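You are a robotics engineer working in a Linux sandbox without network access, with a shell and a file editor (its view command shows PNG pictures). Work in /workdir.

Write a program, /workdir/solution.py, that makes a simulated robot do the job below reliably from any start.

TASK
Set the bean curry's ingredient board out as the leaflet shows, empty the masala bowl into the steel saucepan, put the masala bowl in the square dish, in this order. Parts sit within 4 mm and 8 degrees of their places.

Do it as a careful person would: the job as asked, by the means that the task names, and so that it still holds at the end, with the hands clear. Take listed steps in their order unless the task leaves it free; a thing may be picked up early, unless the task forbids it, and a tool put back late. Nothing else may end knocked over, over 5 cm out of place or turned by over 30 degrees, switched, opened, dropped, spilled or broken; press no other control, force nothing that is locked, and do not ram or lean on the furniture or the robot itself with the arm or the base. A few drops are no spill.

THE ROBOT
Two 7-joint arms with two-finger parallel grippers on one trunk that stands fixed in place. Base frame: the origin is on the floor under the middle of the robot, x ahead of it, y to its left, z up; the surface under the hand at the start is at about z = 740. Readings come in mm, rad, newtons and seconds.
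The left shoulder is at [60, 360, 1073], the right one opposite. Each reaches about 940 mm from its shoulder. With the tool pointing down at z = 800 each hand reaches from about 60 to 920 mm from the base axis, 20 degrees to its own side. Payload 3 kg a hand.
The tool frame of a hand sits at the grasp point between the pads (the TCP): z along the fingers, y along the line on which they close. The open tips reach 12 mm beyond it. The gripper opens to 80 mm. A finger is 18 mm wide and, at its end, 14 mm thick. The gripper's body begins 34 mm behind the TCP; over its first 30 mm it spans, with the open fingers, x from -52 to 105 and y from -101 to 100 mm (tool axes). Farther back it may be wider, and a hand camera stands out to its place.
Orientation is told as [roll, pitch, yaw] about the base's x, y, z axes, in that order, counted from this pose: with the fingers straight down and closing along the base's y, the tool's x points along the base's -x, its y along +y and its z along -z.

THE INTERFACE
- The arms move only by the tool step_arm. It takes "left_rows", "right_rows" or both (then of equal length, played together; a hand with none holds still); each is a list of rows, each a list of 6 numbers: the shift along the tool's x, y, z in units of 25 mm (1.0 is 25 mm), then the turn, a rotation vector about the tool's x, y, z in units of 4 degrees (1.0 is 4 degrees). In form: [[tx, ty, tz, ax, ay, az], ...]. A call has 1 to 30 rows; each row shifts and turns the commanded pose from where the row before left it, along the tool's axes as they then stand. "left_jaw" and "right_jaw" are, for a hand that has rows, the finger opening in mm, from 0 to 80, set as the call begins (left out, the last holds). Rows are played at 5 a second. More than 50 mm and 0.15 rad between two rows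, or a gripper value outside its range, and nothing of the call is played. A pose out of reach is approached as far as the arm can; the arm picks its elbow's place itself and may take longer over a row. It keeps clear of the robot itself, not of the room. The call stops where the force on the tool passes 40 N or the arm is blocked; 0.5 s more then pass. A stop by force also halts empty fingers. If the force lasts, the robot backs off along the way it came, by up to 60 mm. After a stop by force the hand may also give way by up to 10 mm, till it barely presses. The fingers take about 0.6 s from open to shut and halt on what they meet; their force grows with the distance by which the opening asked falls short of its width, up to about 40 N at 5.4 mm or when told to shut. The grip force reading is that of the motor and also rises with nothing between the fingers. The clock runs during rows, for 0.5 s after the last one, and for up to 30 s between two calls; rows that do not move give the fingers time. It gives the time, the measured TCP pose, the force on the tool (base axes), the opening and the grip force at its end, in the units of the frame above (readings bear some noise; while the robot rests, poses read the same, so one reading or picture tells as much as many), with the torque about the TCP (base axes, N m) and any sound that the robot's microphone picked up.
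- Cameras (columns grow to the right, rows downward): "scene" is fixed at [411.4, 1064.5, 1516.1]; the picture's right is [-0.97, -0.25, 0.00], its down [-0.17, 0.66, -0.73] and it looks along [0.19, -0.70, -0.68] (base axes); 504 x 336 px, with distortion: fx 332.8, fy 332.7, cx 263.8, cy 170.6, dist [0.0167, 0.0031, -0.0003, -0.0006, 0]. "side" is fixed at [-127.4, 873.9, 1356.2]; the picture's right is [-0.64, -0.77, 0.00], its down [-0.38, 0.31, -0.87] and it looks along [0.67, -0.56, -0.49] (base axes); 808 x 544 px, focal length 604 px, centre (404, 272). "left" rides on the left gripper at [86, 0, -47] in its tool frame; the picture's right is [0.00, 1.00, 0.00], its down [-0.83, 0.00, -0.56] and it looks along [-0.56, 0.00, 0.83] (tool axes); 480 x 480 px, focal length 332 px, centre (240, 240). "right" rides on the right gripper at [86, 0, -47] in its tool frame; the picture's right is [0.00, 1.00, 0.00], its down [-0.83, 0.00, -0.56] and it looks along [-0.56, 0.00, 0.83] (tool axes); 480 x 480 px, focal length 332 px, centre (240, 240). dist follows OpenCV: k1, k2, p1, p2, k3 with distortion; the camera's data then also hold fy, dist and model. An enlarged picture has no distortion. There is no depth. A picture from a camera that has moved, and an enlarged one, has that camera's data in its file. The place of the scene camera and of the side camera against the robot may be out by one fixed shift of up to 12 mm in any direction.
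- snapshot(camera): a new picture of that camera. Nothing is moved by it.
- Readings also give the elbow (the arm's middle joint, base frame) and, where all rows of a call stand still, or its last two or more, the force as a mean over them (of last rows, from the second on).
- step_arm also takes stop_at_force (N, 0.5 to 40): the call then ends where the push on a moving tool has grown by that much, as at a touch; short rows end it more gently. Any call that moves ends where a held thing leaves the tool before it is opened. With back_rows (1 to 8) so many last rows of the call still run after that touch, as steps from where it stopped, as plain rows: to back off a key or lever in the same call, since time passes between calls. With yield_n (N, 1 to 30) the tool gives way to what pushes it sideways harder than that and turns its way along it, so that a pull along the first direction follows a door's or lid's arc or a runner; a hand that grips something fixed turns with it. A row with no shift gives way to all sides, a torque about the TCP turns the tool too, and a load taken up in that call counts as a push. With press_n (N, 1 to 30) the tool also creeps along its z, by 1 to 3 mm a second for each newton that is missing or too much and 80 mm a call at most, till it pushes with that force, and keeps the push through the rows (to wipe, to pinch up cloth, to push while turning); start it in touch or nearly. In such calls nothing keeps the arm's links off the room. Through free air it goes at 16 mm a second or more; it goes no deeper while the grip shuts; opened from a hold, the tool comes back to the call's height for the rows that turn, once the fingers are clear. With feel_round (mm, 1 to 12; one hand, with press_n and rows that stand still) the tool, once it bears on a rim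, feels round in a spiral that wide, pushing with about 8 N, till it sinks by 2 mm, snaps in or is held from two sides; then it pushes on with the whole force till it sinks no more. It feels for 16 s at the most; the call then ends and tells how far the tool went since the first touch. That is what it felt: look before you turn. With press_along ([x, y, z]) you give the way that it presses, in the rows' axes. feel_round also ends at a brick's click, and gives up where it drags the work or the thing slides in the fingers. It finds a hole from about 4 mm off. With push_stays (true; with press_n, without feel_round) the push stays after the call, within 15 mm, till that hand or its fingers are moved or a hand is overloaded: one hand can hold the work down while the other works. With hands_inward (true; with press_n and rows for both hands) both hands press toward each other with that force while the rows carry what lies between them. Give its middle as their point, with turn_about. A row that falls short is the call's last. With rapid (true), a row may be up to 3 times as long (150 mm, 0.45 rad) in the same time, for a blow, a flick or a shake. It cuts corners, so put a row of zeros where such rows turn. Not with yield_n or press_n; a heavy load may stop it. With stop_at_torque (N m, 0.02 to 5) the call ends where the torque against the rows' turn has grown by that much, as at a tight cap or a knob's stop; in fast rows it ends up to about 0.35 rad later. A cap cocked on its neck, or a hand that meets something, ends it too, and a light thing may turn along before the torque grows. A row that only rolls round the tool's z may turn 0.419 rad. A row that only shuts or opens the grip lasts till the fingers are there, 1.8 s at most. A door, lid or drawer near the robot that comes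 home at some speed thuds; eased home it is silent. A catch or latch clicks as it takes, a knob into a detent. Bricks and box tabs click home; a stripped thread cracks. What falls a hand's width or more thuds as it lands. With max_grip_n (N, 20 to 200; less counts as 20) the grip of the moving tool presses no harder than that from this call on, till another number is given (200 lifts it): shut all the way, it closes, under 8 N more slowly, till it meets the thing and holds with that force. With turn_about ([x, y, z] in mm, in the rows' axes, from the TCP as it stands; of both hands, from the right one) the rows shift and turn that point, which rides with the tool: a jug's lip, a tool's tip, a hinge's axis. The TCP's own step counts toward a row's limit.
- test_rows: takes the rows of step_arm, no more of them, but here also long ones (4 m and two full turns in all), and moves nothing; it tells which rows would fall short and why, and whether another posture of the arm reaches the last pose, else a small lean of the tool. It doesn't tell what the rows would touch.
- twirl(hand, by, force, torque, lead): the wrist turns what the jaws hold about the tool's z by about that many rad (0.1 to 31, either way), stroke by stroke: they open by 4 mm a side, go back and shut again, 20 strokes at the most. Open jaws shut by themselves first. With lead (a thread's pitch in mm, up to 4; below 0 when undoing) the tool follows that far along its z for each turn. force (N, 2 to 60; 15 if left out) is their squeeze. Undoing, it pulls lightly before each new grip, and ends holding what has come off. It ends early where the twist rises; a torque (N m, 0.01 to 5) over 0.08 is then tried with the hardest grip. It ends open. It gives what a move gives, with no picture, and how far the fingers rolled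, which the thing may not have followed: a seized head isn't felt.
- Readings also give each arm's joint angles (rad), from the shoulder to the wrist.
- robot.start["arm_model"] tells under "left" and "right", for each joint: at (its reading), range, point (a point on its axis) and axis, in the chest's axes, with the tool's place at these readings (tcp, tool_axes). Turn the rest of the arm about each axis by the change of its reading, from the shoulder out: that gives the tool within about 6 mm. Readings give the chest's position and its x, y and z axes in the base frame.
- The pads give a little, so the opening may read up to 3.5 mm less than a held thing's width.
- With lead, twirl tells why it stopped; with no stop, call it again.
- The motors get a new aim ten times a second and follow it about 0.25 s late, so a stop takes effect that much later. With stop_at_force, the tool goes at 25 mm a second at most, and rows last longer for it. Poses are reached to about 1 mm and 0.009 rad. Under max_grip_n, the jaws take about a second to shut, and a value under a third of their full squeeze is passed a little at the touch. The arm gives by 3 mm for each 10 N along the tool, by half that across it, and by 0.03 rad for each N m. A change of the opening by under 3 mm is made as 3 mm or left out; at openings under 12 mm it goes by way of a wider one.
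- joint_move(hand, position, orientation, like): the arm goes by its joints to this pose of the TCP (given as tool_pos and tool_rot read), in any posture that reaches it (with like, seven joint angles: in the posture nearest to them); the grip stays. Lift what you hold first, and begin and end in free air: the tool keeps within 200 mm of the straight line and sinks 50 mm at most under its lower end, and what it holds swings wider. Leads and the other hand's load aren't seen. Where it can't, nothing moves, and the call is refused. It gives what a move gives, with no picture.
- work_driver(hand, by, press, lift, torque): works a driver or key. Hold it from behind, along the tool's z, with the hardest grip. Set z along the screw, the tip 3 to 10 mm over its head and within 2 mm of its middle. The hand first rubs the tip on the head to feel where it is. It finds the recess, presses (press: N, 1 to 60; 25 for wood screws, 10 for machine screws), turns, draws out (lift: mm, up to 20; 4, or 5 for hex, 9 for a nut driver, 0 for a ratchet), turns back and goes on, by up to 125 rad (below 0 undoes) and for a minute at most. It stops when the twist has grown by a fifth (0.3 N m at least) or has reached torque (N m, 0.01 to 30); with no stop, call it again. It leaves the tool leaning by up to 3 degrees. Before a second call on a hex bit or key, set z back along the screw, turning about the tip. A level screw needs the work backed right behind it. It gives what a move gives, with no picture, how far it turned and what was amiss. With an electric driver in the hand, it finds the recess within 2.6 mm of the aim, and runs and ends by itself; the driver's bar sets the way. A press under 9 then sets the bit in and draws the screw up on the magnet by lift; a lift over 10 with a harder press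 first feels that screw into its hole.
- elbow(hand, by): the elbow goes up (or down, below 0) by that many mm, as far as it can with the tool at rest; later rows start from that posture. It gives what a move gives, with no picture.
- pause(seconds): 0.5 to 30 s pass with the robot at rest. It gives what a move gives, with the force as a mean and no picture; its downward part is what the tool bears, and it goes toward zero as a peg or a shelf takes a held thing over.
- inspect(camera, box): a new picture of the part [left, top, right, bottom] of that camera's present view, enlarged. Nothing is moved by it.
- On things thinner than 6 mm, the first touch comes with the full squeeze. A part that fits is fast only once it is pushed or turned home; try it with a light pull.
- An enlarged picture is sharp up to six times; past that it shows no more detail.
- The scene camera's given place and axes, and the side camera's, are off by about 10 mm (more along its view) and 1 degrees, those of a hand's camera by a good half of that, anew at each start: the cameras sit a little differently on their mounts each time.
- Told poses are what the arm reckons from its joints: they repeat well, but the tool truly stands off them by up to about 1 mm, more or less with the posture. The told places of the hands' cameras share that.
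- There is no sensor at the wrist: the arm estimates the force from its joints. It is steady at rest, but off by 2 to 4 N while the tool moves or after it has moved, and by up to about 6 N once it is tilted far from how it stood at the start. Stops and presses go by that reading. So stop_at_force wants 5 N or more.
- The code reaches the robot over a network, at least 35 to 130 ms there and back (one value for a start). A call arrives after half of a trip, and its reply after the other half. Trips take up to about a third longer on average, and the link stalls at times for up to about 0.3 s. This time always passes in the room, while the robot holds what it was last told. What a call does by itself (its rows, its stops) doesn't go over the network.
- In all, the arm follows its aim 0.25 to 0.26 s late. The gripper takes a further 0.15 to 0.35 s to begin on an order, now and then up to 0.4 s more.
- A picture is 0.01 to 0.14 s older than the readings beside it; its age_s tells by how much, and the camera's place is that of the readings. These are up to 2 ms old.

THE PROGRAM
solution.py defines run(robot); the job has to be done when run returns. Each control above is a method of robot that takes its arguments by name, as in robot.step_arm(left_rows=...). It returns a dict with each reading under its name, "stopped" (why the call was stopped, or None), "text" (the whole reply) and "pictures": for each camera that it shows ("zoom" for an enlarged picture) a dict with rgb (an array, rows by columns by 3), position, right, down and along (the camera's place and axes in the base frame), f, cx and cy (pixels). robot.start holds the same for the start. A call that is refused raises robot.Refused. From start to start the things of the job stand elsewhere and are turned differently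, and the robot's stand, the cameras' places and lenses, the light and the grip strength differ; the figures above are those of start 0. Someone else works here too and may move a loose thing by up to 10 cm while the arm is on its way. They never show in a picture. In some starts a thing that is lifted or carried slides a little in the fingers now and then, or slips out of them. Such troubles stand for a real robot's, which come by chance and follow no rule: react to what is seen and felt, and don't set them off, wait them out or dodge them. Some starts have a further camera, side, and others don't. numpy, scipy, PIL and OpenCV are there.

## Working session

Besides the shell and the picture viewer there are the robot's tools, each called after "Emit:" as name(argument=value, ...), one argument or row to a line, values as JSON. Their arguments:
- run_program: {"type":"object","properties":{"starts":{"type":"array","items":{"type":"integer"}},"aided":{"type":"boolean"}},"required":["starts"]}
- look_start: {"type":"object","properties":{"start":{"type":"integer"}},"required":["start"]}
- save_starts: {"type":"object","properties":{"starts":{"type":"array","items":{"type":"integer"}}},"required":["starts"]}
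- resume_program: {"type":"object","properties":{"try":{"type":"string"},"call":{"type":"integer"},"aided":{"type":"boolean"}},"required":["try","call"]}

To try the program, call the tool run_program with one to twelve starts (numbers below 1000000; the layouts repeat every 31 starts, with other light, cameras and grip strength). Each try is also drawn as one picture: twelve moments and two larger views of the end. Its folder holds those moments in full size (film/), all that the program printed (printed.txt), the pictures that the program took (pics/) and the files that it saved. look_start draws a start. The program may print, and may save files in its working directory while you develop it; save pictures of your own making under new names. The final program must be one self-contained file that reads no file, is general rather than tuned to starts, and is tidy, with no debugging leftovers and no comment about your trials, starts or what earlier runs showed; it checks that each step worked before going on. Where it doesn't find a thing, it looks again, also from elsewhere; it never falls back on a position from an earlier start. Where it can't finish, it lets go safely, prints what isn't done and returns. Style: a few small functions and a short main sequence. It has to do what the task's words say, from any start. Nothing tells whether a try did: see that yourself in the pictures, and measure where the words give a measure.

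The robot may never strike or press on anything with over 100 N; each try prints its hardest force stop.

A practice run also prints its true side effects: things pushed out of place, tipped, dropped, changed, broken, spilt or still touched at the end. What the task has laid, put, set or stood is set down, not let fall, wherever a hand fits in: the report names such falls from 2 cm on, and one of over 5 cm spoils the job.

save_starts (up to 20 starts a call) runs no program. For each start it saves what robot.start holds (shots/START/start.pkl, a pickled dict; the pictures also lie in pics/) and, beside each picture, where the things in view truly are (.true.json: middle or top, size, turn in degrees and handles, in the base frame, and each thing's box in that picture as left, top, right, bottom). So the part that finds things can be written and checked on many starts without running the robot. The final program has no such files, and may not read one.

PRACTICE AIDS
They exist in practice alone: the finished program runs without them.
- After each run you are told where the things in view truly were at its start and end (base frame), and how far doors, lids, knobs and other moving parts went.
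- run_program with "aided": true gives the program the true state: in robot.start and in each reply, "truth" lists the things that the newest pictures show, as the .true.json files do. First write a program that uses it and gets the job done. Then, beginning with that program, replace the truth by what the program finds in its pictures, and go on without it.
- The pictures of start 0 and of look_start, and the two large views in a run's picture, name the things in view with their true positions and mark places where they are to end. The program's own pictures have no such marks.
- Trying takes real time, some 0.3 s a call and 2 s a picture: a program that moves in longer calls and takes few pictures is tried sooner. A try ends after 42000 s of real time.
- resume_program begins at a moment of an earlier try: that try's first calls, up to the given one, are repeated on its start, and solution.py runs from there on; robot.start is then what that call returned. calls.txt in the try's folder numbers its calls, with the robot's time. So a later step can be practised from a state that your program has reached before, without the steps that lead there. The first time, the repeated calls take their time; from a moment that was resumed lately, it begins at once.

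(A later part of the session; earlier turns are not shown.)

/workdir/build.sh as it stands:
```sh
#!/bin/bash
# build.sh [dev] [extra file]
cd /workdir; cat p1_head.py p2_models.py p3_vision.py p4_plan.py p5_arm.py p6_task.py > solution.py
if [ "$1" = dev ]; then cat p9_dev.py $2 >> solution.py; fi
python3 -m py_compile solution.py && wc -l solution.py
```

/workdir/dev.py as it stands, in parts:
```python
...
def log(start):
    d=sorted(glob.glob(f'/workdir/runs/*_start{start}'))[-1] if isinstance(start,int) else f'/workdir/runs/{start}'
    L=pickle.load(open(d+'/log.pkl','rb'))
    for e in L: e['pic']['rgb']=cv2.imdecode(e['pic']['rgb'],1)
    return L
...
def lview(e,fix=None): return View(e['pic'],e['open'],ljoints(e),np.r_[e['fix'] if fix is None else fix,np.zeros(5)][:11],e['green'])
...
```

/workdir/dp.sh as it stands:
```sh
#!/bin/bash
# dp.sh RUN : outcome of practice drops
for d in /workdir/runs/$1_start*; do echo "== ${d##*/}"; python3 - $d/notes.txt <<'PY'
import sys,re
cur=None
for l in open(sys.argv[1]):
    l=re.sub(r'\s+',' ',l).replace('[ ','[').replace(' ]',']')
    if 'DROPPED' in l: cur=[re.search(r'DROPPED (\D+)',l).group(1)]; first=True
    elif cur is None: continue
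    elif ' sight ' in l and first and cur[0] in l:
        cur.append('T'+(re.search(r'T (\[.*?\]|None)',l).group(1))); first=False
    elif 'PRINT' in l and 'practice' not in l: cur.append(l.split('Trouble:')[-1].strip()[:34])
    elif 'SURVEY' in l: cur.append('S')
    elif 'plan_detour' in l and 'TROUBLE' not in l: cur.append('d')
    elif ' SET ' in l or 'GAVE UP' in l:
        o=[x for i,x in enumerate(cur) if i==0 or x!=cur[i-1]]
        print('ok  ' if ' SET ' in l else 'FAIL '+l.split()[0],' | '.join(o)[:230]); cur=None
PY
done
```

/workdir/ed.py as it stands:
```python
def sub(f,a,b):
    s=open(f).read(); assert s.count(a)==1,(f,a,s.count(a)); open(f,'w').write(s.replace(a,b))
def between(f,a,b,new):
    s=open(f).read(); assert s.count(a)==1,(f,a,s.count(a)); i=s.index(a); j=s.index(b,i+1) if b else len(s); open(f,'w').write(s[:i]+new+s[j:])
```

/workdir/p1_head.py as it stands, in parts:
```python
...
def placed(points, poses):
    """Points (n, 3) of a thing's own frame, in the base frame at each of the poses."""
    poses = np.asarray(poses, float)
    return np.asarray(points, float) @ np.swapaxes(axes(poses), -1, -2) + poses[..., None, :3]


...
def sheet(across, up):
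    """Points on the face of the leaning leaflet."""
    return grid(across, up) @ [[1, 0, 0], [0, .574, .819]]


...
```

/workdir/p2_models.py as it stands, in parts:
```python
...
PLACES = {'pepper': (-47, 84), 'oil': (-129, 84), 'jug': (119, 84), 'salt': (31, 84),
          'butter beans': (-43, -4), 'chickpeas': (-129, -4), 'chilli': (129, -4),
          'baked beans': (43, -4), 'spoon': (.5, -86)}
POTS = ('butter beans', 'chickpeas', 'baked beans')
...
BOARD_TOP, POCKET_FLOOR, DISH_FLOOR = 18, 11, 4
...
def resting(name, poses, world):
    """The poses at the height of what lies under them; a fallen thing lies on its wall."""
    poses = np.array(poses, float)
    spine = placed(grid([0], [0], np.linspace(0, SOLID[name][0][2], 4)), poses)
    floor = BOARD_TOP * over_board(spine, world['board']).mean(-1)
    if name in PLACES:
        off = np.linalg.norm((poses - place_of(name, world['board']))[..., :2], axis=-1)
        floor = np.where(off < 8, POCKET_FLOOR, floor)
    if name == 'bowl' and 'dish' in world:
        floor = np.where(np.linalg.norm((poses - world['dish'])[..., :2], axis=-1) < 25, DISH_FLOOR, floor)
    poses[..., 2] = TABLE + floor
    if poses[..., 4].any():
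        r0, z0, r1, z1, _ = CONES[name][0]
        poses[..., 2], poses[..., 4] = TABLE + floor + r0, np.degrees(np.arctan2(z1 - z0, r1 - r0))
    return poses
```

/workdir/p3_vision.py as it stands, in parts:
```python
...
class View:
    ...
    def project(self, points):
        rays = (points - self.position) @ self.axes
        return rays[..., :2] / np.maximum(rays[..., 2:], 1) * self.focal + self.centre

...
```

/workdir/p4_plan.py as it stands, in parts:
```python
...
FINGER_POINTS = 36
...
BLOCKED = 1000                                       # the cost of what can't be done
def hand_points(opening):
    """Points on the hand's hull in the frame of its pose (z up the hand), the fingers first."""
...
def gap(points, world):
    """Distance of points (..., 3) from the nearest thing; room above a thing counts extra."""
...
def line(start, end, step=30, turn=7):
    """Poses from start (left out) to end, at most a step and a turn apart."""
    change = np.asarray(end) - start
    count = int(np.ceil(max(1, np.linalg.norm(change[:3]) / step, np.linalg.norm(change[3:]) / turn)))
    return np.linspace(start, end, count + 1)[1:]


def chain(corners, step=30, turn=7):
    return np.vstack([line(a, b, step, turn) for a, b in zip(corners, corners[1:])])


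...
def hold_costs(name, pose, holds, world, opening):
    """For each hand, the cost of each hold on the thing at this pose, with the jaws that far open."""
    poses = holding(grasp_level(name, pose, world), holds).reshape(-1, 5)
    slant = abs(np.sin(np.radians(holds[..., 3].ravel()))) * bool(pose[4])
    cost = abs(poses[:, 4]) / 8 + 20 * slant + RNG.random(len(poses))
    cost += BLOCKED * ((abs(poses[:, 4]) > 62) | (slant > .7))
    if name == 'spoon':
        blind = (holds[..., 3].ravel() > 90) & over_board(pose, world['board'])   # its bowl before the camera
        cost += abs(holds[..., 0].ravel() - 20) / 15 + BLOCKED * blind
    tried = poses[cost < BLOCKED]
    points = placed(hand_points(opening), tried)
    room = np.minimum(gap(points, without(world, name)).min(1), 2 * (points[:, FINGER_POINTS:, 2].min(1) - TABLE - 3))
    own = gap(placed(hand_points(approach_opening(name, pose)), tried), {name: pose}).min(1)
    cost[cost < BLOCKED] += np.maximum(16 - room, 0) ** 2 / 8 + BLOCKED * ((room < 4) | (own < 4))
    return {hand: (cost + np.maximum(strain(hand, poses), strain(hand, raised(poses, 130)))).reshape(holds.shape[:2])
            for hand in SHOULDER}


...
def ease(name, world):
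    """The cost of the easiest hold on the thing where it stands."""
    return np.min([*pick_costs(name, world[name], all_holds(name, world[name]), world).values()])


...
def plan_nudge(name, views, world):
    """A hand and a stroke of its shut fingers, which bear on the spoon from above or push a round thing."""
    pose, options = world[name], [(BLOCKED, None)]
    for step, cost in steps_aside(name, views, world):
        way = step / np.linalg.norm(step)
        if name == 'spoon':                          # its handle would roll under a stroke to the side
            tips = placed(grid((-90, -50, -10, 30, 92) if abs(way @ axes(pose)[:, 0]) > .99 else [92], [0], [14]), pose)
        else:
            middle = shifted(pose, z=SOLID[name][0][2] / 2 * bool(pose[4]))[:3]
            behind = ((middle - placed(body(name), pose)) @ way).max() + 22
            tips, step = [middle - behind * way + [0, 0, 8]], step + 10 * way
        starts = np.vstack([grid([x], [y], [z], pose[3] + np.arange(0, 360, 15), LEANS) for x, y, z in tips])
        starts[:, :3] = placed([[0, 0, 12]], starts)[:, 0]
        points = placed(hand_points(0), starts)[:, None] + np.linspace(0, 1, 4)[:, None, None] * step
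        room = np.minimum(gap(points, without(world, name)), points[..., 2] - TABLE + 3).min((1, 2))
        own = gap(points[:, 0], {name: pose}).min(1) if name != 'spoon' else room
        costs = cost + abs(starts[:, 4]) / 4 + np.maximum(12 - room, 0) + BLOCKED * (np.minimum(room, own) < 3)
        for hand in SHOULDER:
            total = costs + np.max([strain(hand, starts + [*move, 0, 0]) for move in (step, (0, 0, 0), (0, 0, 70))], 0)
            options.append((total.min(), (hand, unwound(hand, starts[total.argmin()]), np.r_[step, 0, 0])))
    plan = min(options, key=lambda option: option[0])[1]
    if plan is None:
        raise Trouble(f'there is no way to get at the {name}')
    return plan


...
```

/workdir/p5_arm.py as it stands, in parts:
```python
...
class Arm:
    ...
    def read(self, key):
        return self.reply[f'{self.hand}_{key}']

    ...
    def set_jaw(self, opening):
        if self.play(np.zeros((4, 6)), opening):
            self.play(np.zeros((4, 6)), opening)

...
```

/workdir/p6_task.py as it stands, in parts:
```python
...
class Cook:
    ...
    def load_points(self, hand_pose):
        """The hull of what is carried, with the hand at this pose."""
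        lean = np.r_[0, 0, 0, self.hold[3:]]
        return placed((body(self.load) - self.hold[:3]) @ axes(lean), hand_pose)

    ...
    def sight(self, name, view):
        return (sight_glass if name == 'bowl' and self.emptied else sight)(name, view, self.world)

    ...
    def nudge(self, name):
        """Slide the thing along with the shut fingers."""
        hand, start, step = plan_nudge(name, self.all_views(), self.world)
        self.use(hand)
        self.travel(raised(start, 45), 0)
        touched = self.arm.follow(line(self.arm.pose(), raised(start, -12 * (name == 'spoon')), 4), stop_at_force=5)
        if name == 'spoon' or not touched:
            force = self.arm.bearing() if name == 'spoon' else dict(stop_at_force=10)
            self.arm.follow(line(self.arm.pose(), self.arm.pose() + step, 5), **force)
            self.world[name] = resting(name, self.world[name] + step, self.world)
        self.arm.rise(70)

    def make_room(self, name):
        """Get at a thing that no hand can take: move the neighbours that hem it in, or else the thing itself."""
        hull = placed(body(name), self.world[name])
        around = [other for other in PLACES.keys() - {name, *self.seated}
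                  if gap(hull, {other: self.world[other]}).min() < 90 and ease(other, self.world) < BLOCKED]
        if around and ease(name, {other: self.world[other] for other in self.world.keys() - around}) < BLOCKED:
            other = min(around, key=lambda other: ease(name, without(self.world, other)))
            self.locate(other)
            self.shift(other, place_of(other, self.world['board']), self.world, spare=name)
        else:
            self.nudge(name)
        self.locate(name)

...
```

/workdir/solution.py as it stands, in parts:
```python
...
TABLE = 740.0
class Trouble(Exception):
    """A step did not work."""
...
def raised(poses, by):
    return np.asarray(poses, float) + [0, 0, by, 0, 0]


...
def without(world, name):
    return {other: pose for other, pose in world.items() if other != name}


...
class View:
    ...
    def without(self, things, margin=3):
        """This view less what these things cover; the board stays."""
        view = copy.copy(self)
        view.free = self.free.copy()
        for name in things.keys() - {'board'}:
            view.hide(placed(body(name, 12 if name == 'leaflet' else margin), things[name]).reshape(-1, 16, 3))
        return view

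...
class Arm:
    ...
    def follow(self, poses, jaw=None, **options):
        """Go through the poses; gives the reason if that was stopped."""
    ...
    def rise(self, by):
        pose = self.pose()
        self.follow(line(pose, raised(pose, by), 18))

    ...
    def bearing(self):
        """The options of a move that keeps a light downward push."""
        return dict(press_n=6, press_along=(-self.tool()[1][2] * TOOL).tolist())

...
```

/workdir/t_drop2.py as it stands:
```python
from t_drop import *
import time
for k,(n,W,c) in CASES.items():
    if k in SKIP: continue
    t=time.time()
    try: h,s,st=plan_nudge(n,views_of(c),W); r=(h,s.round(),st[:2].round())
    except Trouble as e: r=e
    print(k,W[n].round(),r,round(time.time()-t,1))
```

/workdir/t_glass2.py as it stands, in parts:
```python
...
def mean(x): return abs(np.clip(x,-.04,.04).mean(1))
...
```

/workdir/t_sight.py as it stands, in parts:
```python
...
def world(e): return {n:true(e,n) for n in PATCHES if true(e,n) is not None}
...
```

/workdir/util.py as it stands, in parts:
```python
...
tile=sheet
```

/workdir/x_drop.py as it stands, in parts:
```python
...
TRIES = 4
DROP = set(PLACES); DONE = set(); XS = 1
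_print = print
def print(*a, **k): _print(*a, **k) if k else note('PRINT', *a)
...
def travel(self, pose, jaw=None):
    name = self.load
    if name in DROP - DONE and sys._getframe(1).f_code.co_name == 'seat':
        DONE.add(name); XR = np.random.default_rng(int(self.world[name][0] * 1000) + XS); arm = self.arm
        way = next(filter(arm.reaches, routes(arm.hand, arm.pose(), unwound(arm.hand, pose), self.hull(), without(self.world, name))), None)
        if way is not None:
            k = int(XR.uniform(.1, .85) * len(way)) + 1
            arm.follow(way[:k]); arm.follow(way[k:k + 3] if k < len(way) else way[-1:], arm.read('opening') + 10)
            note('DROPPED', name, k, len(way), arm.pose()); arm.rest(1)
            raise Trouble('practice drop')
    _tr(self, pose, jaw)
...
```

Emit:
run_program(
  starts=[201,203,205,207,209,211],
  aided=true,
)

```text
start 201: the program ran to its end; ended at 1354 s after 788 calls; force stops 0; side effects: cb chickpeas was dropped, not set down; cb salt was dropped, not set down; cb baked was dropped, not set down; picture: runs/047_start201/film.png
truly, at the start (base frame, mm): ingredient board middle [636.0, 60.0, 749.0], turned -90.0 degrees; curry spoon middle [612.0, 287.0, 747.0], turned 3.0 degrees; oil cruet middle [802.0, 290.0, 797.0], turned 92.0 degrees; pepper grinder middle [660.0, 501.0, 795.0], turned -81.0 degrees; salt cellar middle [833.0, 366.0, 776.0], turned -34.0 degrees; tomato jug middle [813.0, -18.0, 778.0], turned -105.0 degrees; chickpea pot middle [829.0, 176.0, 765.0], turned -38.0 degrees; butter bean pot middle [522.0, 363.0, 765.0], turned -9.0 degrees; baked bean pot middle [783.0, 473.0, 765.0], turned -82.0 degrees; chilli dish middle [633.0, 408.0, 755.0], turned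 -25.0 degrees; masala bowl middle [547.0, -235.0, 757.0], turned -122.0 degrees; steel saucepan middle [811.0, -276.0, 795.0], turned -27.0 degrees; saucer top [555.0, -351.0, 744.0], turned -90.0 degrees
truly, at the end (base frame, mm): ingredient board middle [636.0, 60.0, 749.0], turned -90.0 degrees; curry spoon middle [550.0, 62.0, 758.0], turned -90.0 degrees; oil cruet middle [721.0, 189.0, 808.0], turned 95.0 degrees; pepper grinder middle [721.0, 107.0, 806.0], turned -42.0 degrees; salt cellar middle [720.0, 30.0, 787.0], turned -3.0 degrees; tomato jug middle [878.0, 8.0, 761.0], turned -33.0 degrees; chickpea pot middle [633.0, 190.0, 776.0], turned 86.0 degrees; butter bean pot middle [633.0, 104.0, 776.0], turned 51.0 degrees; baked bean pot middle [697.0, 145.0, 785.0], turned -57.0 degrees; chilli dish middle [633.0, -69.0, 766.0], turned 4.0 degrees; masala bowl middle [547.0, -235.0, 757.0], turned -122.0 degrees; steel saucepan middle [811.0, -276.0, 795.0], turned -27.0 degrees; saucer top [555.0, -351.0, 744.0], turned -90.0 degrees

start 203: the program ran to its end; ended at 1683 s after 919 calls; force stops 0; side effects: cb baked was dropped, not set down; cb chickpeas was dropped, not set down; cb salt was dropped, not set down; picture: runs/047_start203/film.png
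truly, at the start (base frame, mm): ingredient board middle [541.0, 5.0, 749.0], turned -92.0 degrees; curry spoon middle [600.0, 238.0, 747.0], turned 0.0 degrees; oil cruet middle [755.0, -32.0, 797.0], turned -49.0 degrees; pepper grinder middle [447.0, 415.0, 795.0], turned 87.0 degrees; salt cellar middle [850.0, 347.0, 776.0], turned 42.0 degrees; tomato jug middle [770.0, 71.0, 778.0], turned 165.0 degrees; chickpea pot middle [794.0, 159.0, 765.0], turned -82.0 degrees; butter bean pot middle [460.0, 326.0, 765.0], turned -104.0 degrees; baked bean pot middle [643.0, 313.0, 765.0], turned -75.0 degrees; chilli dish middle [599.0, 473.0, 755.0], turned 95.0 degrees; masala bowl middle [437.0, -244.0, 757.0], turned -64.0 degrees; steel saucepan middle [841.0, -371.0, 787.0], turned -15.0 degrees; saucer top [514.0, -386.0, 744.0], turned -80.0 degrees; square dish middle [514.0, -386.0, 746.0], turned -80.0 degrees; cork mat middle [702.0, -305.0, 744.0], turned -78.0 degrees
truly, at the end (base frame, mm): ingredient board middle [542.0, 6.0, 749.0], turned -92.0 degrees; curry spoon middle [528.0, 166.0, 808.0], turned -85.0 degrees; oil cruet middle [630.0, 131.0, 808.0], turned -132.0 degrees; pepper grinder middle [861.0, -47.0, 760.0], turned -16.0 degrees; salt cellar middle [625.0, -29.0, 787.0], turned 113.0 degrees; tomato jug middle [621.0, -128.0, 789.0], turned -92.0 degrees; chickpea pot middle [542.0, 136.0, 776.0], turned -26.0 degrees; butter bean pot middle [538.0, 50.0, 776.0], turned -153.0 degrees; baked bean pot middle [536.0, -37.0, 776.0], turned 1.0 degrees; chilli dish middle [590.0, 89.0, 784.0], turned 66.0 degrees; masala bowl middle [437.0, -244.0, 757.0], turned -64.0 degrees; steel saucepan middle [841.0, -371.0, 787.0], turned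 -15.0 degrees; saucer top [514.0, -386.0, 744.0], turned -80.0 degrees; square dish middle [514.0, -386.0, 746.0], turned -80.0 degrees

start 205: the program ran to its end; ended at 1287 s after 800 calls; force stops 0; side effects: cb salt was dropped, not set down; cb chickpeas was dropped, not set down; cb jug was dropped, not set down; picture: runs/047_start205/film.png
truly, at the start (base frame, mm): ingredient board middle [565.0, -61.0, 749.0], turned -87.0 degrees; curry spoon middle [506.0, 180.0, 747.0], turned -7.0 degrees; oil cruet middle [711.0, 208.0, 797.0], turned 15.0 degrees; pepper grinder middle [649.0, 309.0, 795.0], turned 119.0 degrees; salt cellar middle [667.0, 409.0, 776.0], turned 119.0 degrees; tomato jug middle [759.0, 30.0, 778.0], turned -16.0 degrees; chickpea pot middle [780.0, 287.0, 765.0], turned -168.0 degrees; butter bean pot middle [419.0, 298.0, 765.0], turned 19.0 degrees; baked bean pot middle [543.0, 336.0, 765.0], turned 133.0 degrees; chilli dish middle [452.0, 412.0, 755.0], turned -82.0 degrees; masala bowl middle [362.0, -240.0, 757.0], turned -136.0 degrees; steel saucepan middle [662.0, -474.0, 795.0], turned -56.0 degrees; saucer top [414.0, -435.0, 744.0], turned -103.0 degrees; cork mat middle [621.0, -388.0, 744.0], turned -88.0 degrees
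truly, at the end (base frame, mm): ingredient board middle [565.0, -61.0, 749.0], turned -87.0 degrees; curry spoon middle [480.0, -63.0, 758.0], turned -87.0 degrees; oil cruet middle [643.0, 71.0, 808.0], turned 25.0 degrees; pepper grinder middle [647.0, -10.0, 806.0], turned 155.0 degrees; salt cellar middle [650.0, -88.0, 787.0], turned 89.0 degrees; tomato jug middle [655.0, -186.0, 789.0], turned -88.0 degrees; chickpea pot middle [556.0, 69.0, 776.0], turned 177.0 degrees; butter bean pot middle [559.0, -18.0, 776.0], turned 135.0 degrees; baked bean pot middle [565.0, -17.0, 822.0], turned 68.0 degrees; chilli dish middle [568.0, -190.0, 766.0], turned 66.0 degrees; masala bowl middle [362.0, -240.0, 757.0], turned -136.0 degrees; steel saucepan middle [662.0, -474.0, 795.0], turned -56.0 degrees; saucer top [414.0, -435.0, 744.0], turned -103.0 degrees; square dish middle [414.0, -435.0, 746.0], turned -103.0 degrees

start 207: the program ran to its end; ended at 2383 s after 1454 calls; force stops 0; side effects: cb chilli on the floor; picture: runs/047_start207/film.png
truly, at the start (base frame, mm): ingredient board middle [586.0, -40.0, 749.0], turned -90.0 degrees; curry spoon middle [563.0, 219.0, 747.0], turned -19.0 degrees; oil cruet middle [816.0, -216.0, 797.0], turned 8.0 degrees; pepper grinder middle [611.0, 452.0, 795.0], turned 69.0 degrees; salt cellar middle [704.0, 376.0, 776.0], turned 136.0 degrees; tomato jug middle [769.0, -94.0, 778.0], turned -173.0 degrees; chickpea pot middle [472.0, 487.0, 765.0], turned -33.0 degrees; butter bean pot middle [738.0, 260.0, 765.0], turned -174.0 degrees; baked bean pot middle [537.0, 341.0, 765.0], turned -57.0 degrees; chilli dish middle [440.0, 345.0, 755.0], turned -148.0 degrees; masala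 bowl middle [476.0, -281.0, 757.0], turned 15.0 degrees; steel saucepan middle [724.0, -427.0, 795.0], turned -22.0 degrees; saucer top [486.0, -421.0, 744.0], turned -82.0 degrees
truly, at the end (base frame, mm): ingredient board middle [586.0, -40.0, 749.0], turned -90.0 degrees; curry spoon middle [500.0, -41.0, 758.0], turned -90.0 degrees; oil cruet middle [1074.0, -358.0, 760.0], turned -13.0 degrees; pepper grinder middle [669.0, 6.0, 806.0], turned 61.0 degrees; salt cellar middle [671.0, -72.0, 787.0], turned 148.0 degrees; tomato jug middle [670.0, -171.0, 789.0], turned -88.0 degrees; chickpea pot middle [457.0, 491.0, 765.0], turned -36.0 degrees; butter bean pot middle [581.0, 3.0, 776.0], turned -91.0 degrees; baked bean pot middle [581.0, -83.0, 776.0], turned 94.0 degrees; chilli dish middle [-110.0, 338.0, 26.0], turned -106.0 degrees; masala bowl middle [476.0, -281.0, 757.0], turned 15.0 degrees; steel saucepan middle [724.0, -427.0, 795.0], turned -22.0 degrees; saucer top [486.0, -421.0, 744.0], turned -82.0 degrees; square dish middle [486.0, -421.0, 746.0], turned -82.0 degrees

start 209: the program ran to its end; ended at 1295 s after 736 calls; force stops 0; side effects: none; picture: runs/047_start209/film.png
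truly, at the start (base frame, mm): ingredient board middle [594.0, 50.0, 749.0], turned -83.0 degrees; curry spoon middle [641.0, 281.0, 747.0], turned 0.0 degrees; oil cruet middle [808.0, 220.0, 797.0], turned -119.0 degrees; pepper grinder middle [738.0, 356.0, 795.0], turned 156.0 degrees; salt cellar middle [456.0, 383.0, 776.0], turned -170.0 degrees; tomato jug middle [801.0, -29.0, 778.0], turned -166.0 degrees; chickpea pot middle [830.0, 343.0, 765.0], turned -1.0 degrees; butter bean pot middle [854.0, 480.0, 765.0], turned -141.0 degrees; baked bean pot middle [565.0, 397.0, 765.0], turned 72.0 degrees; chilli dish middle [476.0, 487.0, 755.0], turned 68.0 degrees; masala bowl middle [509.0, -241.0, 757.0], turned 102.0 degrees; steel saucepan middle [812.0, -333.0, 787.0], turned -33.0 degrees; saucer top [494.0, -378.0, 744.0], turned -105.0 degrees; cork mat middle [689.0, -283.0, 744.0], turned -71.0 degrees; square dish middle [494.0, -378.0, 746.0], turned -105.0 degrees
truly, at the end (base frame, mm): ingredient board middle [594.0, 50.0, 749.0], turned -83.0 degrees; curry spoon middle [638.0, 275.0, 747.0], turned -15.0 degrees; oil cruet middle [661.0, 188.0, 808.0], turned -108.0 degrees; pepper grinder middle [672.0, 106.0, 806.0], turned 99.0 degrees; salt cellar middle [681.0, 30.0, 787.0], turned 0.0 degrees; tomato jug middle [693.0, -70.0, 789.0], turned -83.0 degrees; chickpea pot middle [574.0, 177.0, 776.0], turned 18.0 degrees; butter bean pot middle [584.0, 92.0, 776.0], turned 113.0 degrees; baked bean pot middle [583.0, 90.0, 823.0], turned 26.0 degrees; chilli dish middle [605.0, -80.0, 766.0], turned 147.0 degrees; masala bowl middle [509.0, -241.0, 757.0], turned 102.0 degrees; steel saucepan middle [812.0, -333.0, 787.0], turned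 -33.0 degrees; saucer top [494.0, -378.0, 744.0], turned -105.0 degrees; square dish middle [494.0, -378.0, 746.0], turned -105.0 degrees

start 211: the program ran to its end; ended at 1298 s after 794 calls; force stops 0; side effects: cb chilli was dropped, not set down; cb salt was dropped, not set down; cb pepper was dropped, not set down; cb jug was dropped, not set down; picture: runs/047_start211/film.png
truly, at the start (base frame, mm): ingredient board middle [586.0, 10.0, 749.0], turned -90.0 degrees; curry spoon middle [561.0, 233.0, 747.0], turned 0.0 degrees; oil cruet middle [779.0, 183.0, 797.0], turned 127.0 degrees; pepper grinder middle [814.0, 342.0, 795.0], turned -58.0 degrees; salt cellar middle [791.0, 451.0, 776.0], turned 140.0 degrees; tomato jug middle [793.0, 26.0, 778.0], turned 2.0 degrees; chickpea pot middle [534.0, 435.0, 765.0], turned 142.0 degrees; butter bean pot middle [517.0, 329.0, 765.0], turned -72.0 degrees; baked bean pot middle [645.0, 306.0, 765.0], turned 4.0 degrees; chilli dish middle [444.0, 450.0, 755.0], turned -83.0 degrees; masala bowl middle [578.0, -229.0, 757.0], turned 103.0 degrees; steel saucepan middle [812.0, -357.0, 787.0], turned 3.0 degrees; saucer top [472.0, -345.0, 744.0], turned -98.0 degrees; cork mat middle [629.0, -376.0, 744.0], turned -86.0 degrees; square dish middle [472.0, -345.0, 746.0], turned -98.0 degrees
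truly, at the end (base frame, mm): ingredient board middle [572.0, 13.0, 749.0], turned -89.0 degrees; curry spoon middle [486.0, 14.0, 758.0], turned -89.0 degrees; oil cruet middle [654.0, 143.0, 808.0], turned -108.0 degrees; pepper grinder middle [655.0, 61.0, 806.0], turned 33.0 degrees; salt cellar middle [657.0, -17.0, 787.0], turned 161.0 degrees; tomato jug middle [659.0, -116.0, 789.0], turned -89.0 degrees; chickpea pot middle [566.0, 143.0, 776.0], turned 166.0 degrees; butter bean pot middle [567.0, 56.0, 776.0], turned 28.0 degrees; baked bean pot middle [591.0, 61.0, 826.0], turned -154.0 degrees; chilli dish middle [570.0, -116.0, 766.0], turned 66.0 degrees; masala bowl middle [578.0, -229.0, 757.0], turned 103.0 degrees; steel saucepan middle [812.0, -357.0, 787.0], turned 3.0 degrees; saucer top [472.0, -345.0, 744.0], turned -98.0 degrees; square dish middle [472.0, -345.0, 746.0], turned -98.0 degrees
```

```bash
cd /workdir && wc -l solution.py && ./dp.sh 047 | cut -c1-200
```

```text
1645 solution.py
== 047_start201
ok   pepper  | T[706. 184. 778. 177. 91.] | d
ok   oil  | T[785. 267. 797. 92. 0.]
FAIL 619.3 jug  | T[868.8 14. 761. -33. 87.] | the left arm did not get there (st
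ok   salt  | T[812. 302. 776. -33. 0.]
ok   butter beans  | T[577. 232. 783. -8. 0.] | d
ok   chickpeas  | T[657. 189. 783. 75. 0.] | d
ok   chilli  | T[631. 256. 765. -23. 35.] | did not get the chilli to the righ | d | no longer see the chilli at the sa | d
FAIL 1114.1 baked beans  | T[697. 145. 785. -57. 85.] | there is no way to get at the bake
ok   spoon  | T[577. 185. 785. -35. 27.] | d | the hand does not hold the spoon | d | the hand does not hold the spoon | d
== 047_start203
ok   pepper  | T[565. 302. 760. 171. 91.] | d
ok   oil  | T[574. 160. 778. 65. 90.] | d | the hand does not hold the oil | d | the hand does not hold the oil | d
ok   jug  | T[767. 92.5 773. 43. 87.] | d
ok   salt  | T[586. 31. 777. 52. 91.] | d | no longer see the salt at the same | d
ok   butter beans  | T[474. 263. 767. -171. 85.] | d
ok   chickpeas  | T[764. 158. 765. -84. 0.]
FAIL 1489.4 chilli  | T[590. 89. 784. 66. 82.] | there is no way to get at the chil | d | no longer see the chilli at the sa | S | there is no way to get at the chil
ok   baked beans  | T[615. 234. 765. -107. 0.]
FAIL 1677.2 spoon  | T[530. 162. 808. -86. 0.] | d | the hand does not hold the spoon | d | the hand does not hold the spoon | d | the hand does not hold the spoon
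== 047_start205
ok   pepper  | T[667. 297. 760. 68. 91.] | d
ok   oil  | T[665. 115. 815. 10. 0.] | d
ok   jug  | T[673. -138.4 796. -74. 0.] | d
ok   salt  | T[681. 187. 759. 178. 91.] | d
ok   butter beans  | T[527. 58. 783. 142. 0.] | d
ok   chickpeas  | T[677. 180. 765. 164. 0.]
ok   chilli  | T[463. 336. 755. -117. 0.]
FAIL 1171.4 baked beans  | T[563. -20. 823. 54. 13.] | d | no longer see the baked beans at t | there is no way to get at the bake | S | could not find the baked beans
ok   spoon  | T[443. -43. 765. -81. 0.] | d
== 047_start207
ok   pepper  | T[636. 257. 795. 61. 0.]
FAIL 767.1 oil  | T[1074. -358. 760. -13. 90.] | S | could not find the oil | S | could not find the oil | S | could not find the oil
ok   jug  | T[863. -221.6 761. 3. 87.] | d
ok   salt  | T[693. -63. 777. -121. 91.] | d | the right arm did not get there (s | d
ok   butter beans  | T[622. 67. 783. -160. 0.] | d
FAIL 2154.4 chilli  | T[487. 327. 755. 115. 180.] | d | no longer see the chilli at the sa | d | S | could not find the chilli | S | could not find the chilli
ok   baked beans  | T[560. 129. 783. -116. 0.] | d
ok   spoon  | T[528. 138. 765. -42. 0.] | d | the hand does not hold the spoon | d
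== 047_start209
ok   pepper  | T[815. 289. 760. 51. 91.] | d | the hand does not hold the pepper | d
ok   oil  | T[661. 188. 808. -108. 0.]
ok   jug  | T[712.3 -53.1 796. -97. 0.] | d
ok   salt  | T[640. -14. 777. -163. 91.] | d
ok   butter beans  | T[709. 403. 767. -6. 85.] | d
ok   chickpeas  | T[652. 390. 765. 21. 0.]
ok   chilli  | T[527. 268. 755. 70. 0.]
FAIL 1220.0 baked beans  | T[583. 90. 823. 26. 8.] | there is no way to get at the bake
== 047_start211
ok   pepper  | T[741. 33. 760. 157. 91.] | d
ok   oil  | T[711. 241. 760. 23. 90.] | d
ok   jug  | T[734.1 96.6 778. -44. 0.]
ok   salt  | T[796. 233. 759. -143. 91.] | d
ok   butter beans  | T[559. 102. 783. 27. 0.] | d
ok   chickpeas  | T[559. 234. 772. -169. 64.] | no longer see the chickpeas at the | d
ok   chilli  | T[481. 225. 755. -45. 0.]
FAIL 1189.8 baked beans  | T[591. 61. 826. -154. 0.] | d | no longer see the baked beans at t | d | no longer see the baked beans at t | there is no way to get at the bake
ok   spoon  | T[563. 283. 747. -16. 0.]
```

```bash
cd /workdir && awk '$1>380 && $1<621' runs/047_start201/notes.txt | sed 's/  */ /g; s/\[ /[/g' | cut -c1-230 | tail -32
```

```text
394.9 unwind [-5.8 -36.8 -11. 140.9 -6.8 75.7 -13.1]
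406.5 play FORCE [1.1 1.1 1.6] {'stop_at_force': 5} stopped in row 4 (left hand): the arm was blocked (hand on something outside); the commanded pose is now the measured one
416.2 sight 42 jug [848.8 -17.4 765. 55.3 87.9] T [868.8 14. 761. -33. 87. ] d [0.2 2.3] ERR [-20. -31.4 88.3]
431.5 play FORCE [-0.1 0.1 -0.7] {'stop_at_force': 5} stopped in row 4 (left hand): the arm was blocked (hand on something outside); the commanded pose is now the measured one
440.7 sight 43 jug [848.7 -17.1 765. 55. 87.9] T [868.8 14. 761. -33. 87. ] d [-0.2 0.3] ERR [-20.1 -31.1 88. ]
456.3 play FORCE [0.5 0.2 -0.5] {'stop_at_force': 5} stopped in row 5 (left hand): the arm was blocked (hand on something outside); the commanded pose is now the measured one
465.4 sight 44 jug [849.1 -17.5 765. 55.6 87.9] T [868.8 14. 761. -33. 87. ] d [0.4 -0.4] ERR [-19.7 -31.5 88.6]
479.9 play FORCE [0.3 0.9 0.3] {'stop_at_force': 5} stopped in row 5 (left hand): the arm was blocked (hand on something outside); the commanded pose is now the measured one
489.1 sight 45 jug [848.8 -17.4 765. 55.5 87.9] T [868.8 14. 761. -33. 87. ] d [-0.2 0.1] ERR [-20. -31.4 88.5]
502.1 play FORCE [0.7 0.2 0.3] {} stopped in row 3 (left hand): the arm was blocked (hand on something outside); the commanded pose is now the measured one
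502.1 follow [897.4 68.1 827.9 -34.5 -45. ] [897.5 68.4 828.4 -34.8 -44.8] stopped in row 3 (left hand): the arm was blocked (hand on something outside); the commanded pose is now the measured one []
502.1 PRINT Trouble: the left arm did not get there (stopped in row 3 (left hand): the arm was blocked (hand on something outside); the commanded pose is now the measured one)
511.3 sight 46 jug [848.7 -17.3 765. 55.4 87.9] T [868.8 14. 761. -33. 87. ] d [-0.1 0.1] ERR [-20.1 -31.3 88.4]
525.0 play FORCE [0. 0.8 -0.3] {} stopped in row 3 (left hand): the arm was blocked (hand on something outside); the commanded pose is now the measured one
525.0 follow [897.4 68.1 827.9 -34.6 -45. ] [897.9 67.7 829.6 -34.7 -45.2] stopped in row 3 (left hand): the arm was blocked (hand on something outside); the commanded pose is now the measured one []
525.0 PRINT Trouble: the left arm did not get there (stopped in row 3 (left hand): the arm was blocked (hand on something outside); the commanded pose is now the measured one)
534.1 sight 47 jug [848.7 -17.1 765. 55.4 87.9] T [868.8 14. 761. -33. 87. ] d [0. 0.2] ERR [-20.1 -31.1 88.4]
548.7 play FORCE [-0.1 -0.4 0.9] {'stop_at_force': 5} stopped in row 5 (left hand): the arm was blocked (hand on something outside); the commanded pose is now the measured one
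557.9 sight 48 jug [848.9 -17.4 765. 55.6 87.9] T [868.8 14. 761. -33. 87. ] d [0.2 -0.3] ERR [-19.9 -31.4 88.6]
572.1 play FORCE [-0.3 0.1 0.3] {'stop_at_force': 5} stopped in row 5 (left hand): the arm was blocked (hand on something outside); the commanded pose is now the measured one
581.2 sight 49 jug [848.8 -17.4 765. 55.4 87.9] T [868.8 14. 761. -33. 87. ] d [-0.2 0. ] ERR [-20. -31.4 88.4]
595.4 play FORCE [0.3 -0.2 -1. ] {'stop_at_force': 5} stopped in row 4 (left hand): the arm was blocked (hand on something outside); the commanded pose is now the measured one
604.6 sight 50 jug [849. -17.4 765. 55.5 87.9] T [868.8 14. 761. -33. 87. ] d [0.2 0. ] ERR [-19.8 -31.4 88.5]
617.9 play FORCE [-0.4 1. 0.8] {} stopped in row 3 (left hand): the arm was blocked (hand on something outside); the commanded pose is now the measured one
617.9 follow [897.4 68.2 827.9 -34.5 -45. ] [898.4 68.2 829.2 -34.5 -45.1] stopped in row 3 (left hand): the arm was blocked (hand on something outside); the commanded pose is now the measured one []
617.9 PRINT Trouble: the left arm did not get there (stopped in row 3 (left hand): the arm was blocked (hand on something outside); the commanded pose is now the measured one)
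619.3 GAVE UP jug [868.8 14. 761. -33. 87. ] [849. -17.4 765. 55.5 87.9]
```

```bash
cd /workdir && awk '$1>1075 && $1<1192' runs/047_start211/notes.txt | sed 's/  */ /g; s/\[ /[/g' | cut -c1-170 | tail -24; grep -h -B3 -A3 "arm did not get there" runs/047_start207/notes.txt | sed 's/  */ /g; s/\[ /[/g' | cut -c1-230 | head -12; grep -c . runs/047_start207/notes.txt; tail -3 runs/047_start20[79]/printed.txt | cut -c1-200
```

```text
1106.0 sight 109 baked beans [588.6 74.1 758. 0. 0. ] T [591. 61. 826. -154. 0.] d [3. 32.7] ERR [-2.4 13.1 0. ]
1106.0 fit_board 109 [572.3 13.2 -89.1] 1.0 ERR [0.3 0.2 -0.1]
1112.1 sight 110 baked beans [596.6 58.2 758. 0. 0. ] T [591. 61. 826. -154. 0.] d [8. -15.9] ERR [5.6 -2.8 0. ]
1112.1 fit_board 110 [571.8 13. -89.1] 1.0 ERR [-0.2 0. -0.1]
1112.1 is_set baked beans [28.2 88.2 7. 89.1]
1112.1 plan_detour baked beans [760. 180. 740. 0. 0.]
1122.8 confirm TROUBLE no longer see the baked beans at the same place
1122.8 pick TROUBLE no longer see the baked beans at the same place
1122.8 PRINT Trouble: no longer see the baked beans at the same place
1127.6 sight 112 baked beans None T [591. 61. 826. -154. 0.] d None
1134.5 sight 113 baked beans [592.4 61.1 758. 0. 0. ] T [591. 61. 826. -154. 0.] d [-4.2 2.9] ERR [1.4 0.1 0. ]
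1134.5 fit_board 113 [571.9 13.2 -89.1] 1.0 ERR [-0.1 0.2 -0.1]
1134.5 is_set baked beans [23.8 90.9 7. 89.1]
1134.5 plan_detour baked beans [760. 180. 740. 0. 0.]
1142.6 confirm TROUBLE no longer see the baked beans at the same place
1142.6 pick TROUBLE no longer see the baked beans at the same place
1142.6 PRINT Trouble: no longer see the baked beans at the same place
1157.1 unwind [-6.7 -35.8 -12.7 140.2 -7.8 75. -15. ]
1165.8 sight 115 baked beans None T [591. 61. 826. -154. 0.] d None
1185.0 sight 116 baked beans [589.4 70.5 758. 0. 0. ] T [591. 61. 826. -154. 0.] d [-3. 9.4] ERR [-1.6 9.5 0. ]
1185.0 fit_board 116 [570.3 14.6 -89.1] 0.82 ERR [-1.7 1.6 -0.1]
1185.0 is_set baked beans [22.4 99. 7. 89.1]
1185.0 PRINT Trouble: there is no way to get at the baked beans
1189.8 GAVE UP baked beans [591. 61. 826. -154. 0.] [589.4 70.5 758. 0. 0. ]
1062.3 confirm 117 salt ERR [-10.3 33.7 0. ]
1069.2 pick salt right [0. 0. 47. 180. 90.] [-2.4 0.3 48.2 -180. 89.7] 35.3 26.0
1070.6 follow [800.2 -228.2 789.5 89.9 -0.8] [701.7 -78.9 889.9 108.7 -0.7] stopped in row 4 (right hand): the held thing left the tool; the commanded pose is now the measured one []
1070.6 PRINT Trouble: the right arm did not get there (stopped in row 4 (right hand): the held thing left the tool; the commanded pose is now the measured one)
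1077.5 sight 118 salt [823.5 -87.7 759.5 89.1 90.5] T [825. -78. 759. -7. 91.] d [126. -20.3] ERR [-1.5 -9.7 0. ]
1083.8 sight 119 salt [826.6 -42.9 759.5 269.2 90.5] T [825. -78. 759. -7. 91.] d [3. 44.8] ERR [1.6 35.1 -0. ]
1083.8 plan_detour salt [800. -220. 740. 269.2 0. ]
282tail: option used in invalid context -- 3
```

```bash
cd /workdir && cat > v_a.py <<'E'
from dev import *
ims=[]
L=log('047_start201'); e=L[45]; v=lview(e); im=e['pic']['rgb'].copy(); W=e['world']; print(W['leaflet'])
for p in placed(sheet(np.linspace(-200,200,41),[0,30]),W['leaflet']): cv2.circle(im,tuple(np.int32(v.project(p))),1,(255,0,255),-1)
pose=np.array([897.5,68.4,828.4,-34.8,-44.8]); P=placed(hand_points(0),pose)
print({n:round(gap(P,{n:W[n]}).min()) for n in W})
for p in P[:36]: cv2.circle(im,tuple(np.int32(v.project(p))),1,(0,255,255),-1)
ims.append(im)
L=log('047_start211'); ims+= [L[110]['pic']['rgb'],L[111]['pic']['rgb']]
tile(ims,3,'a',(560,560))
E
python3 v_a.py
```

```text
[919.95 192.38 740.   -82.96   0.  ]
{'leaflet': 49, 'board': 119, 'dish': 371, 'pan': 180, 'spoon': 144, 'oil': 69, 'jug': 22, 'bowl': 318, 'chickpeas': 15, 'baked beans': 259, 'butter beans': 276, 'chilli': 266, 'salt': 150, 'pepper': 47}
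```

View /workdir/v/a.png

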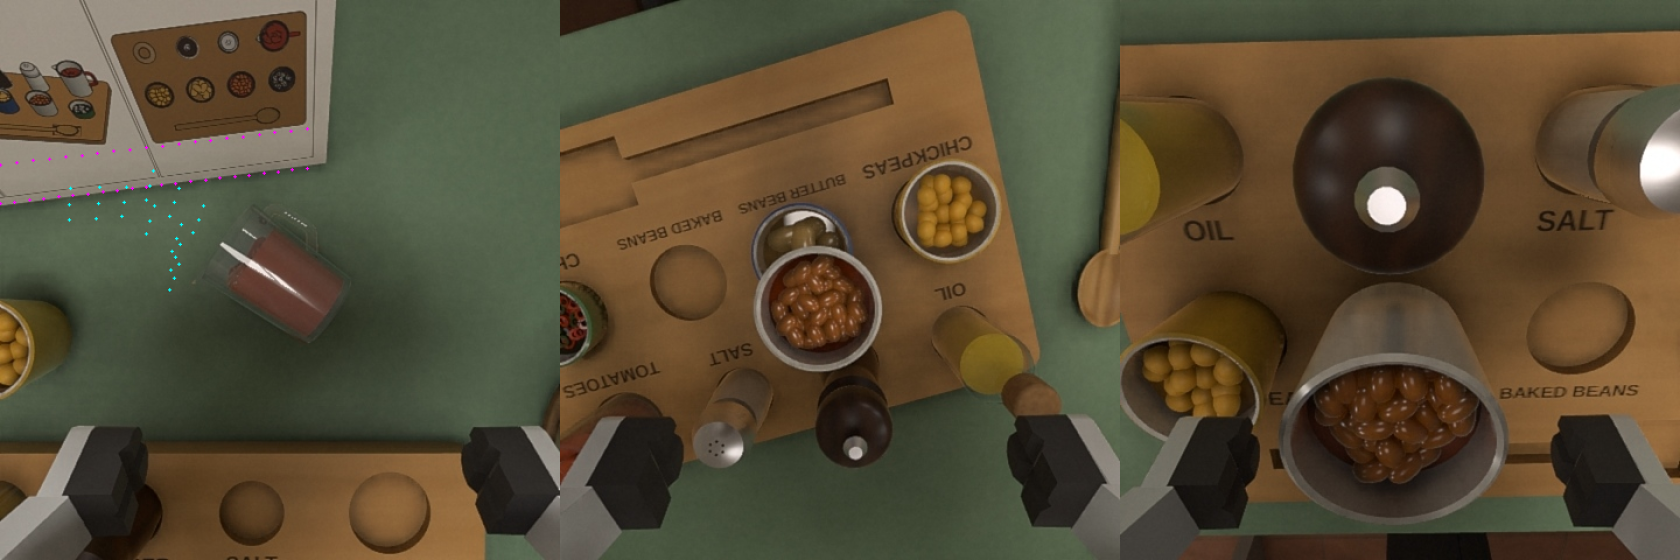

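```bash
cd /workdir && cat > e47.py <<'E'
from ed import *
sub('p2_models.py',"""    if name == 'bowl' and 'dish' in world:
""","""    for other in world.keys() & POTS - {name} if name in POTS else ():
        stacked = np.linalg.norm((poses - world[other])[..., :2], axis=-1) < 32
        floor = np.where(stacked & (floor > 0), POCKET_FLOOR + 48, floor)
    if name == 'bowl' and 'dish' in world:
""".replace("world.keys() & POTS - {name}","world.keys() & {*POTS} - {name}"))
sub('p4_plan.py',"""        room = np.minimum(gap(points, without(world, name)), points[..., 2] - TABLE + 3).min((1, 2))
        own = gap(points[:, 0], {name: pose}).min(1) if name != 'spoon' else room
        costs = cost + abs(starts[:, 4]) / 4 + np.maximum(12 - room, 0) + BLOCKED * (np.minimum(room, own) < 3)
""","""        room = np.minimum(gap(points, without(world, name)), points[..., 2] - TABLE + 3).min(1)
        room = np.minimum(room.min(1), room[:, FINGER_POINTS:].min(1) - 12)
        own = gap(points[:, 0], {name: pose}).min(1) if name != 'spoon' else room
        costs = cost + abs(starts[:, 4]) / 4 + np.maximum(12 - room, 0) + BLOCKED * (np.minimum(room, own) < 3)
""")
between('p6_task.py',"        touched = self.arm.follow(line(self.arm.pose(), raised(start, -12","    def make_room",'''        dragged = name == 'spoon'
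        if bool(self.arm.follow(line(self.arm.pose(), raised(start, -12 * dragged), 4), stop_at_force=5)) != dragged:
            raise Trouble(f'the fingers did not get to the {name}')
        force = self.arm.bearing() if dragged else dict(stop_at_force=10)
        self.arm.follow(line(self.arm.pose(), self.arm.pose() + step, 5), **force)
        self.world[name] = resting(name, self.world[name] + step, self.world)
        self.arm.rise(70)

''')
E
python3 e47.py && ./build.sh && awk 'length>120' solution.py; python3 t_drop2.py 2>&1 | cut -c1-200
cat > t_stack.py <<'E'
from dev import *
import re
for s in (205,209,211):
    d=f'047_start{s}'; L=log(d); seen=False
    for l in open(f'runs/{d}/notes.txt'):
        if 'DROPPED baked' in l: seen=True
        m=re.match(r'[\d.]+ sight (\d+) baked beans (\[.*?\]|None) T (\[.*?\])',l)
        if m and seen:
            e=L[int(m.group(1))]; W=e['world']; p=sight('baked beans',lview(e),W)
            print(s,m.group(1),m.group(3),'was',m.group(2),'now',None if p is None else p.round(), None if p is None else round(ease('baked beans',{**W,'baked beans':p})))
E
python3 t_stack.py | sed 's/  */ /g'
```

```text
1559 solution.py
('200', 'spoon') [620. 328. 740. 358.   0.] ('left', array([712., 329., 765., -92., -20.]), array([-9., 18.])) 4.2
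('202', 'jug') [ 882. -148.  765.  300.   88.] there is no way to get at the jug 1.0
('202', 'baked beans') [689. 147. 758.   0.   0.] there is no way to get at the baked beans 0.4
('204', 'baked beans') [536. 124. 783. 321.  85.] there is no way to get at the baked beans 2.4
('204', 'spoon') [375. 118. 740. 266.   0.] ('left', array([368.,  26., 766.,  -4.,   0.]), array([ -11., -140.])) 1.2
('208', 'pepper') [674.  97. 764. 126.  91.] ('left', array([ 610.,  115.,  784., -159.,    0.]), array([89., 64.])) 1.4
('208', 'butter beans') [577. 140. 765.  57.  85.] there is no way to get at the butter beans 1.1
('208', 'spoon') [499. 146. 740. 218.   0.] there is no way to get at the spoon 1.1
('210', 'pepper') [901. 278. 760.  77.  91.] there is no way to get at the pepper 1.3
('210', 'jug') [817. 106. 765.  17.  88.] there is no way to get at the jug 1.6
('210', 'spoon') [641. 303. 740.   1.   0.] ('left', array([735., 306., 766.,  16.,  10.]), array([-2., 70.])) 3.7
('250', 'pepper') [510. 421. 760.  10.  91.] ('left', array([568., 388., 779., -35.,   0.]), array([-5., 30.])) 0.8
205 97 [563. -20. 823. 54. 13.] was [593.3 -40.4 782.7 142.4 85. ] now [567. -24. 799. 0. 0.] 0
205 99 [563. -20. 823. 54. 13.] was [598.3 -39.3 782.7 133.9 85. ] now [567. -24. 799. 0. 0.] 0
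205 100 [563. -20. 823. 54. 13.] was None now [567. -24. 799. 0. 0.] 0
205 101 [563. -20. 823. 54. 13.] was None now [566. -23. 799. 0. 0.] 0
205 102 [563. -20. 823. 54. 13.] was [ 457.9 -135.4 782.7 308.3 85. ] now [566. -23. 799. 0. 0.] 0
205 111 [563. -20. 823. 54. 13.] was [891.6 90.3 764.7 95.4 85. ] now [893. 87. 765. 87. 85.] 1033
205 112 [563. -20. 823. 54. 13.] was None now None None
205 113 [563. -20. 823. 54. 13.] was [930.5 166.5 764.7 166.9 85. ] now [930. 167. 765. 167. 85.] 1026
209 101 [583. 90. 823. 26. 8.] was [575.8 58.8 782.7 93.9 85. ] now [581. 87. 799. 0. 0.] 0
209 102 [583. 90. 823. 26. 8.] was [577. 56.6 782.7 92.8 85. ] now [581. 87. 799. 0. 0.] 0
209 103 [583. 90. 823. 26. 8.] was [577.8 57.4 782.7 94.8 85. ] now [581. 87. 799. 0. 0.] 0
211 109 [ 591. 61. 826. -154. 0.] was [588.6 74.1 758. 0. 0. ] now [591. 62. 799. 0. 0.] 0
211 110 [ 591. 61. 826. -154. 0.] was [596.6 58.2 758. 0. 0. ] now [597. 58. 758. 0. 0.] 6
211 112 [ 591. 61. 826. -154. 0.] was None now [591. 61. 799. 0. 0.] 0
211 113 [ 591. 61. 826. -154. 0.] was [592.4 61.1 758. 0. 0. ] now [591. 61. 799. 0. 0.] 0
211 115 [ 591. 61. 826. -154. 0.] was None now [591. 61. 799. 0. 0.] 0
211 116 [ 591. 61. 826. -154. 0.] was [589.4 70.5 758. 0. 0. ] now [590. 64. 799. 0. 0.] 0
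```

```bash
cd /workdir && python3 - <<'E'
s=open('x_drop.py').read()
s=s.replace("DROP = set(PLACES); DONE = set(); XS = 1","DROP = {'baked beans', 'spoon'}; DONE = set(); XS = 2")
s=s.replace("            arm.follow(way[:k]); arm.follow(way[k:k + 3] if k < len(way) else way[-1:], arm.read('opening') + 10)\n",
"""            if name == 'spoon':
                fine = chain(way, 3, 1); B = self.world['board']
                k = next((i for i, p in enumerate(fine) if gap(self.load_points(p) * [1, 1, 0] + [0, 0, 745], {'board': B}).min() < 8), len(fine) // 2)
                arm.follow(chain(np.vstack([arm.pose(), fine[max(k, 1) - 1]]))); arm.follow(line(arm.pose(), np.r_[arm.pose()[:2], 775, arm.pose()[3:]])); arm.set_jaw(30)
            else:
                arm.follow(way); p = arm.pose(); c = self.load_points(p).mean(0)
                arm.follow(line(p, p + np.r_[(self.world['butter beans'] - np.r_[c, 0, 0])[:2] + XR.normal(size=2) * 4, 0, 0, 0])); arm.set_jaw(arm.read('opening') + 10)
""")
open('x_stack.py','w').write(s)
E
./build.sh dev x_stack.py
```

```text
1656 solution.py
```

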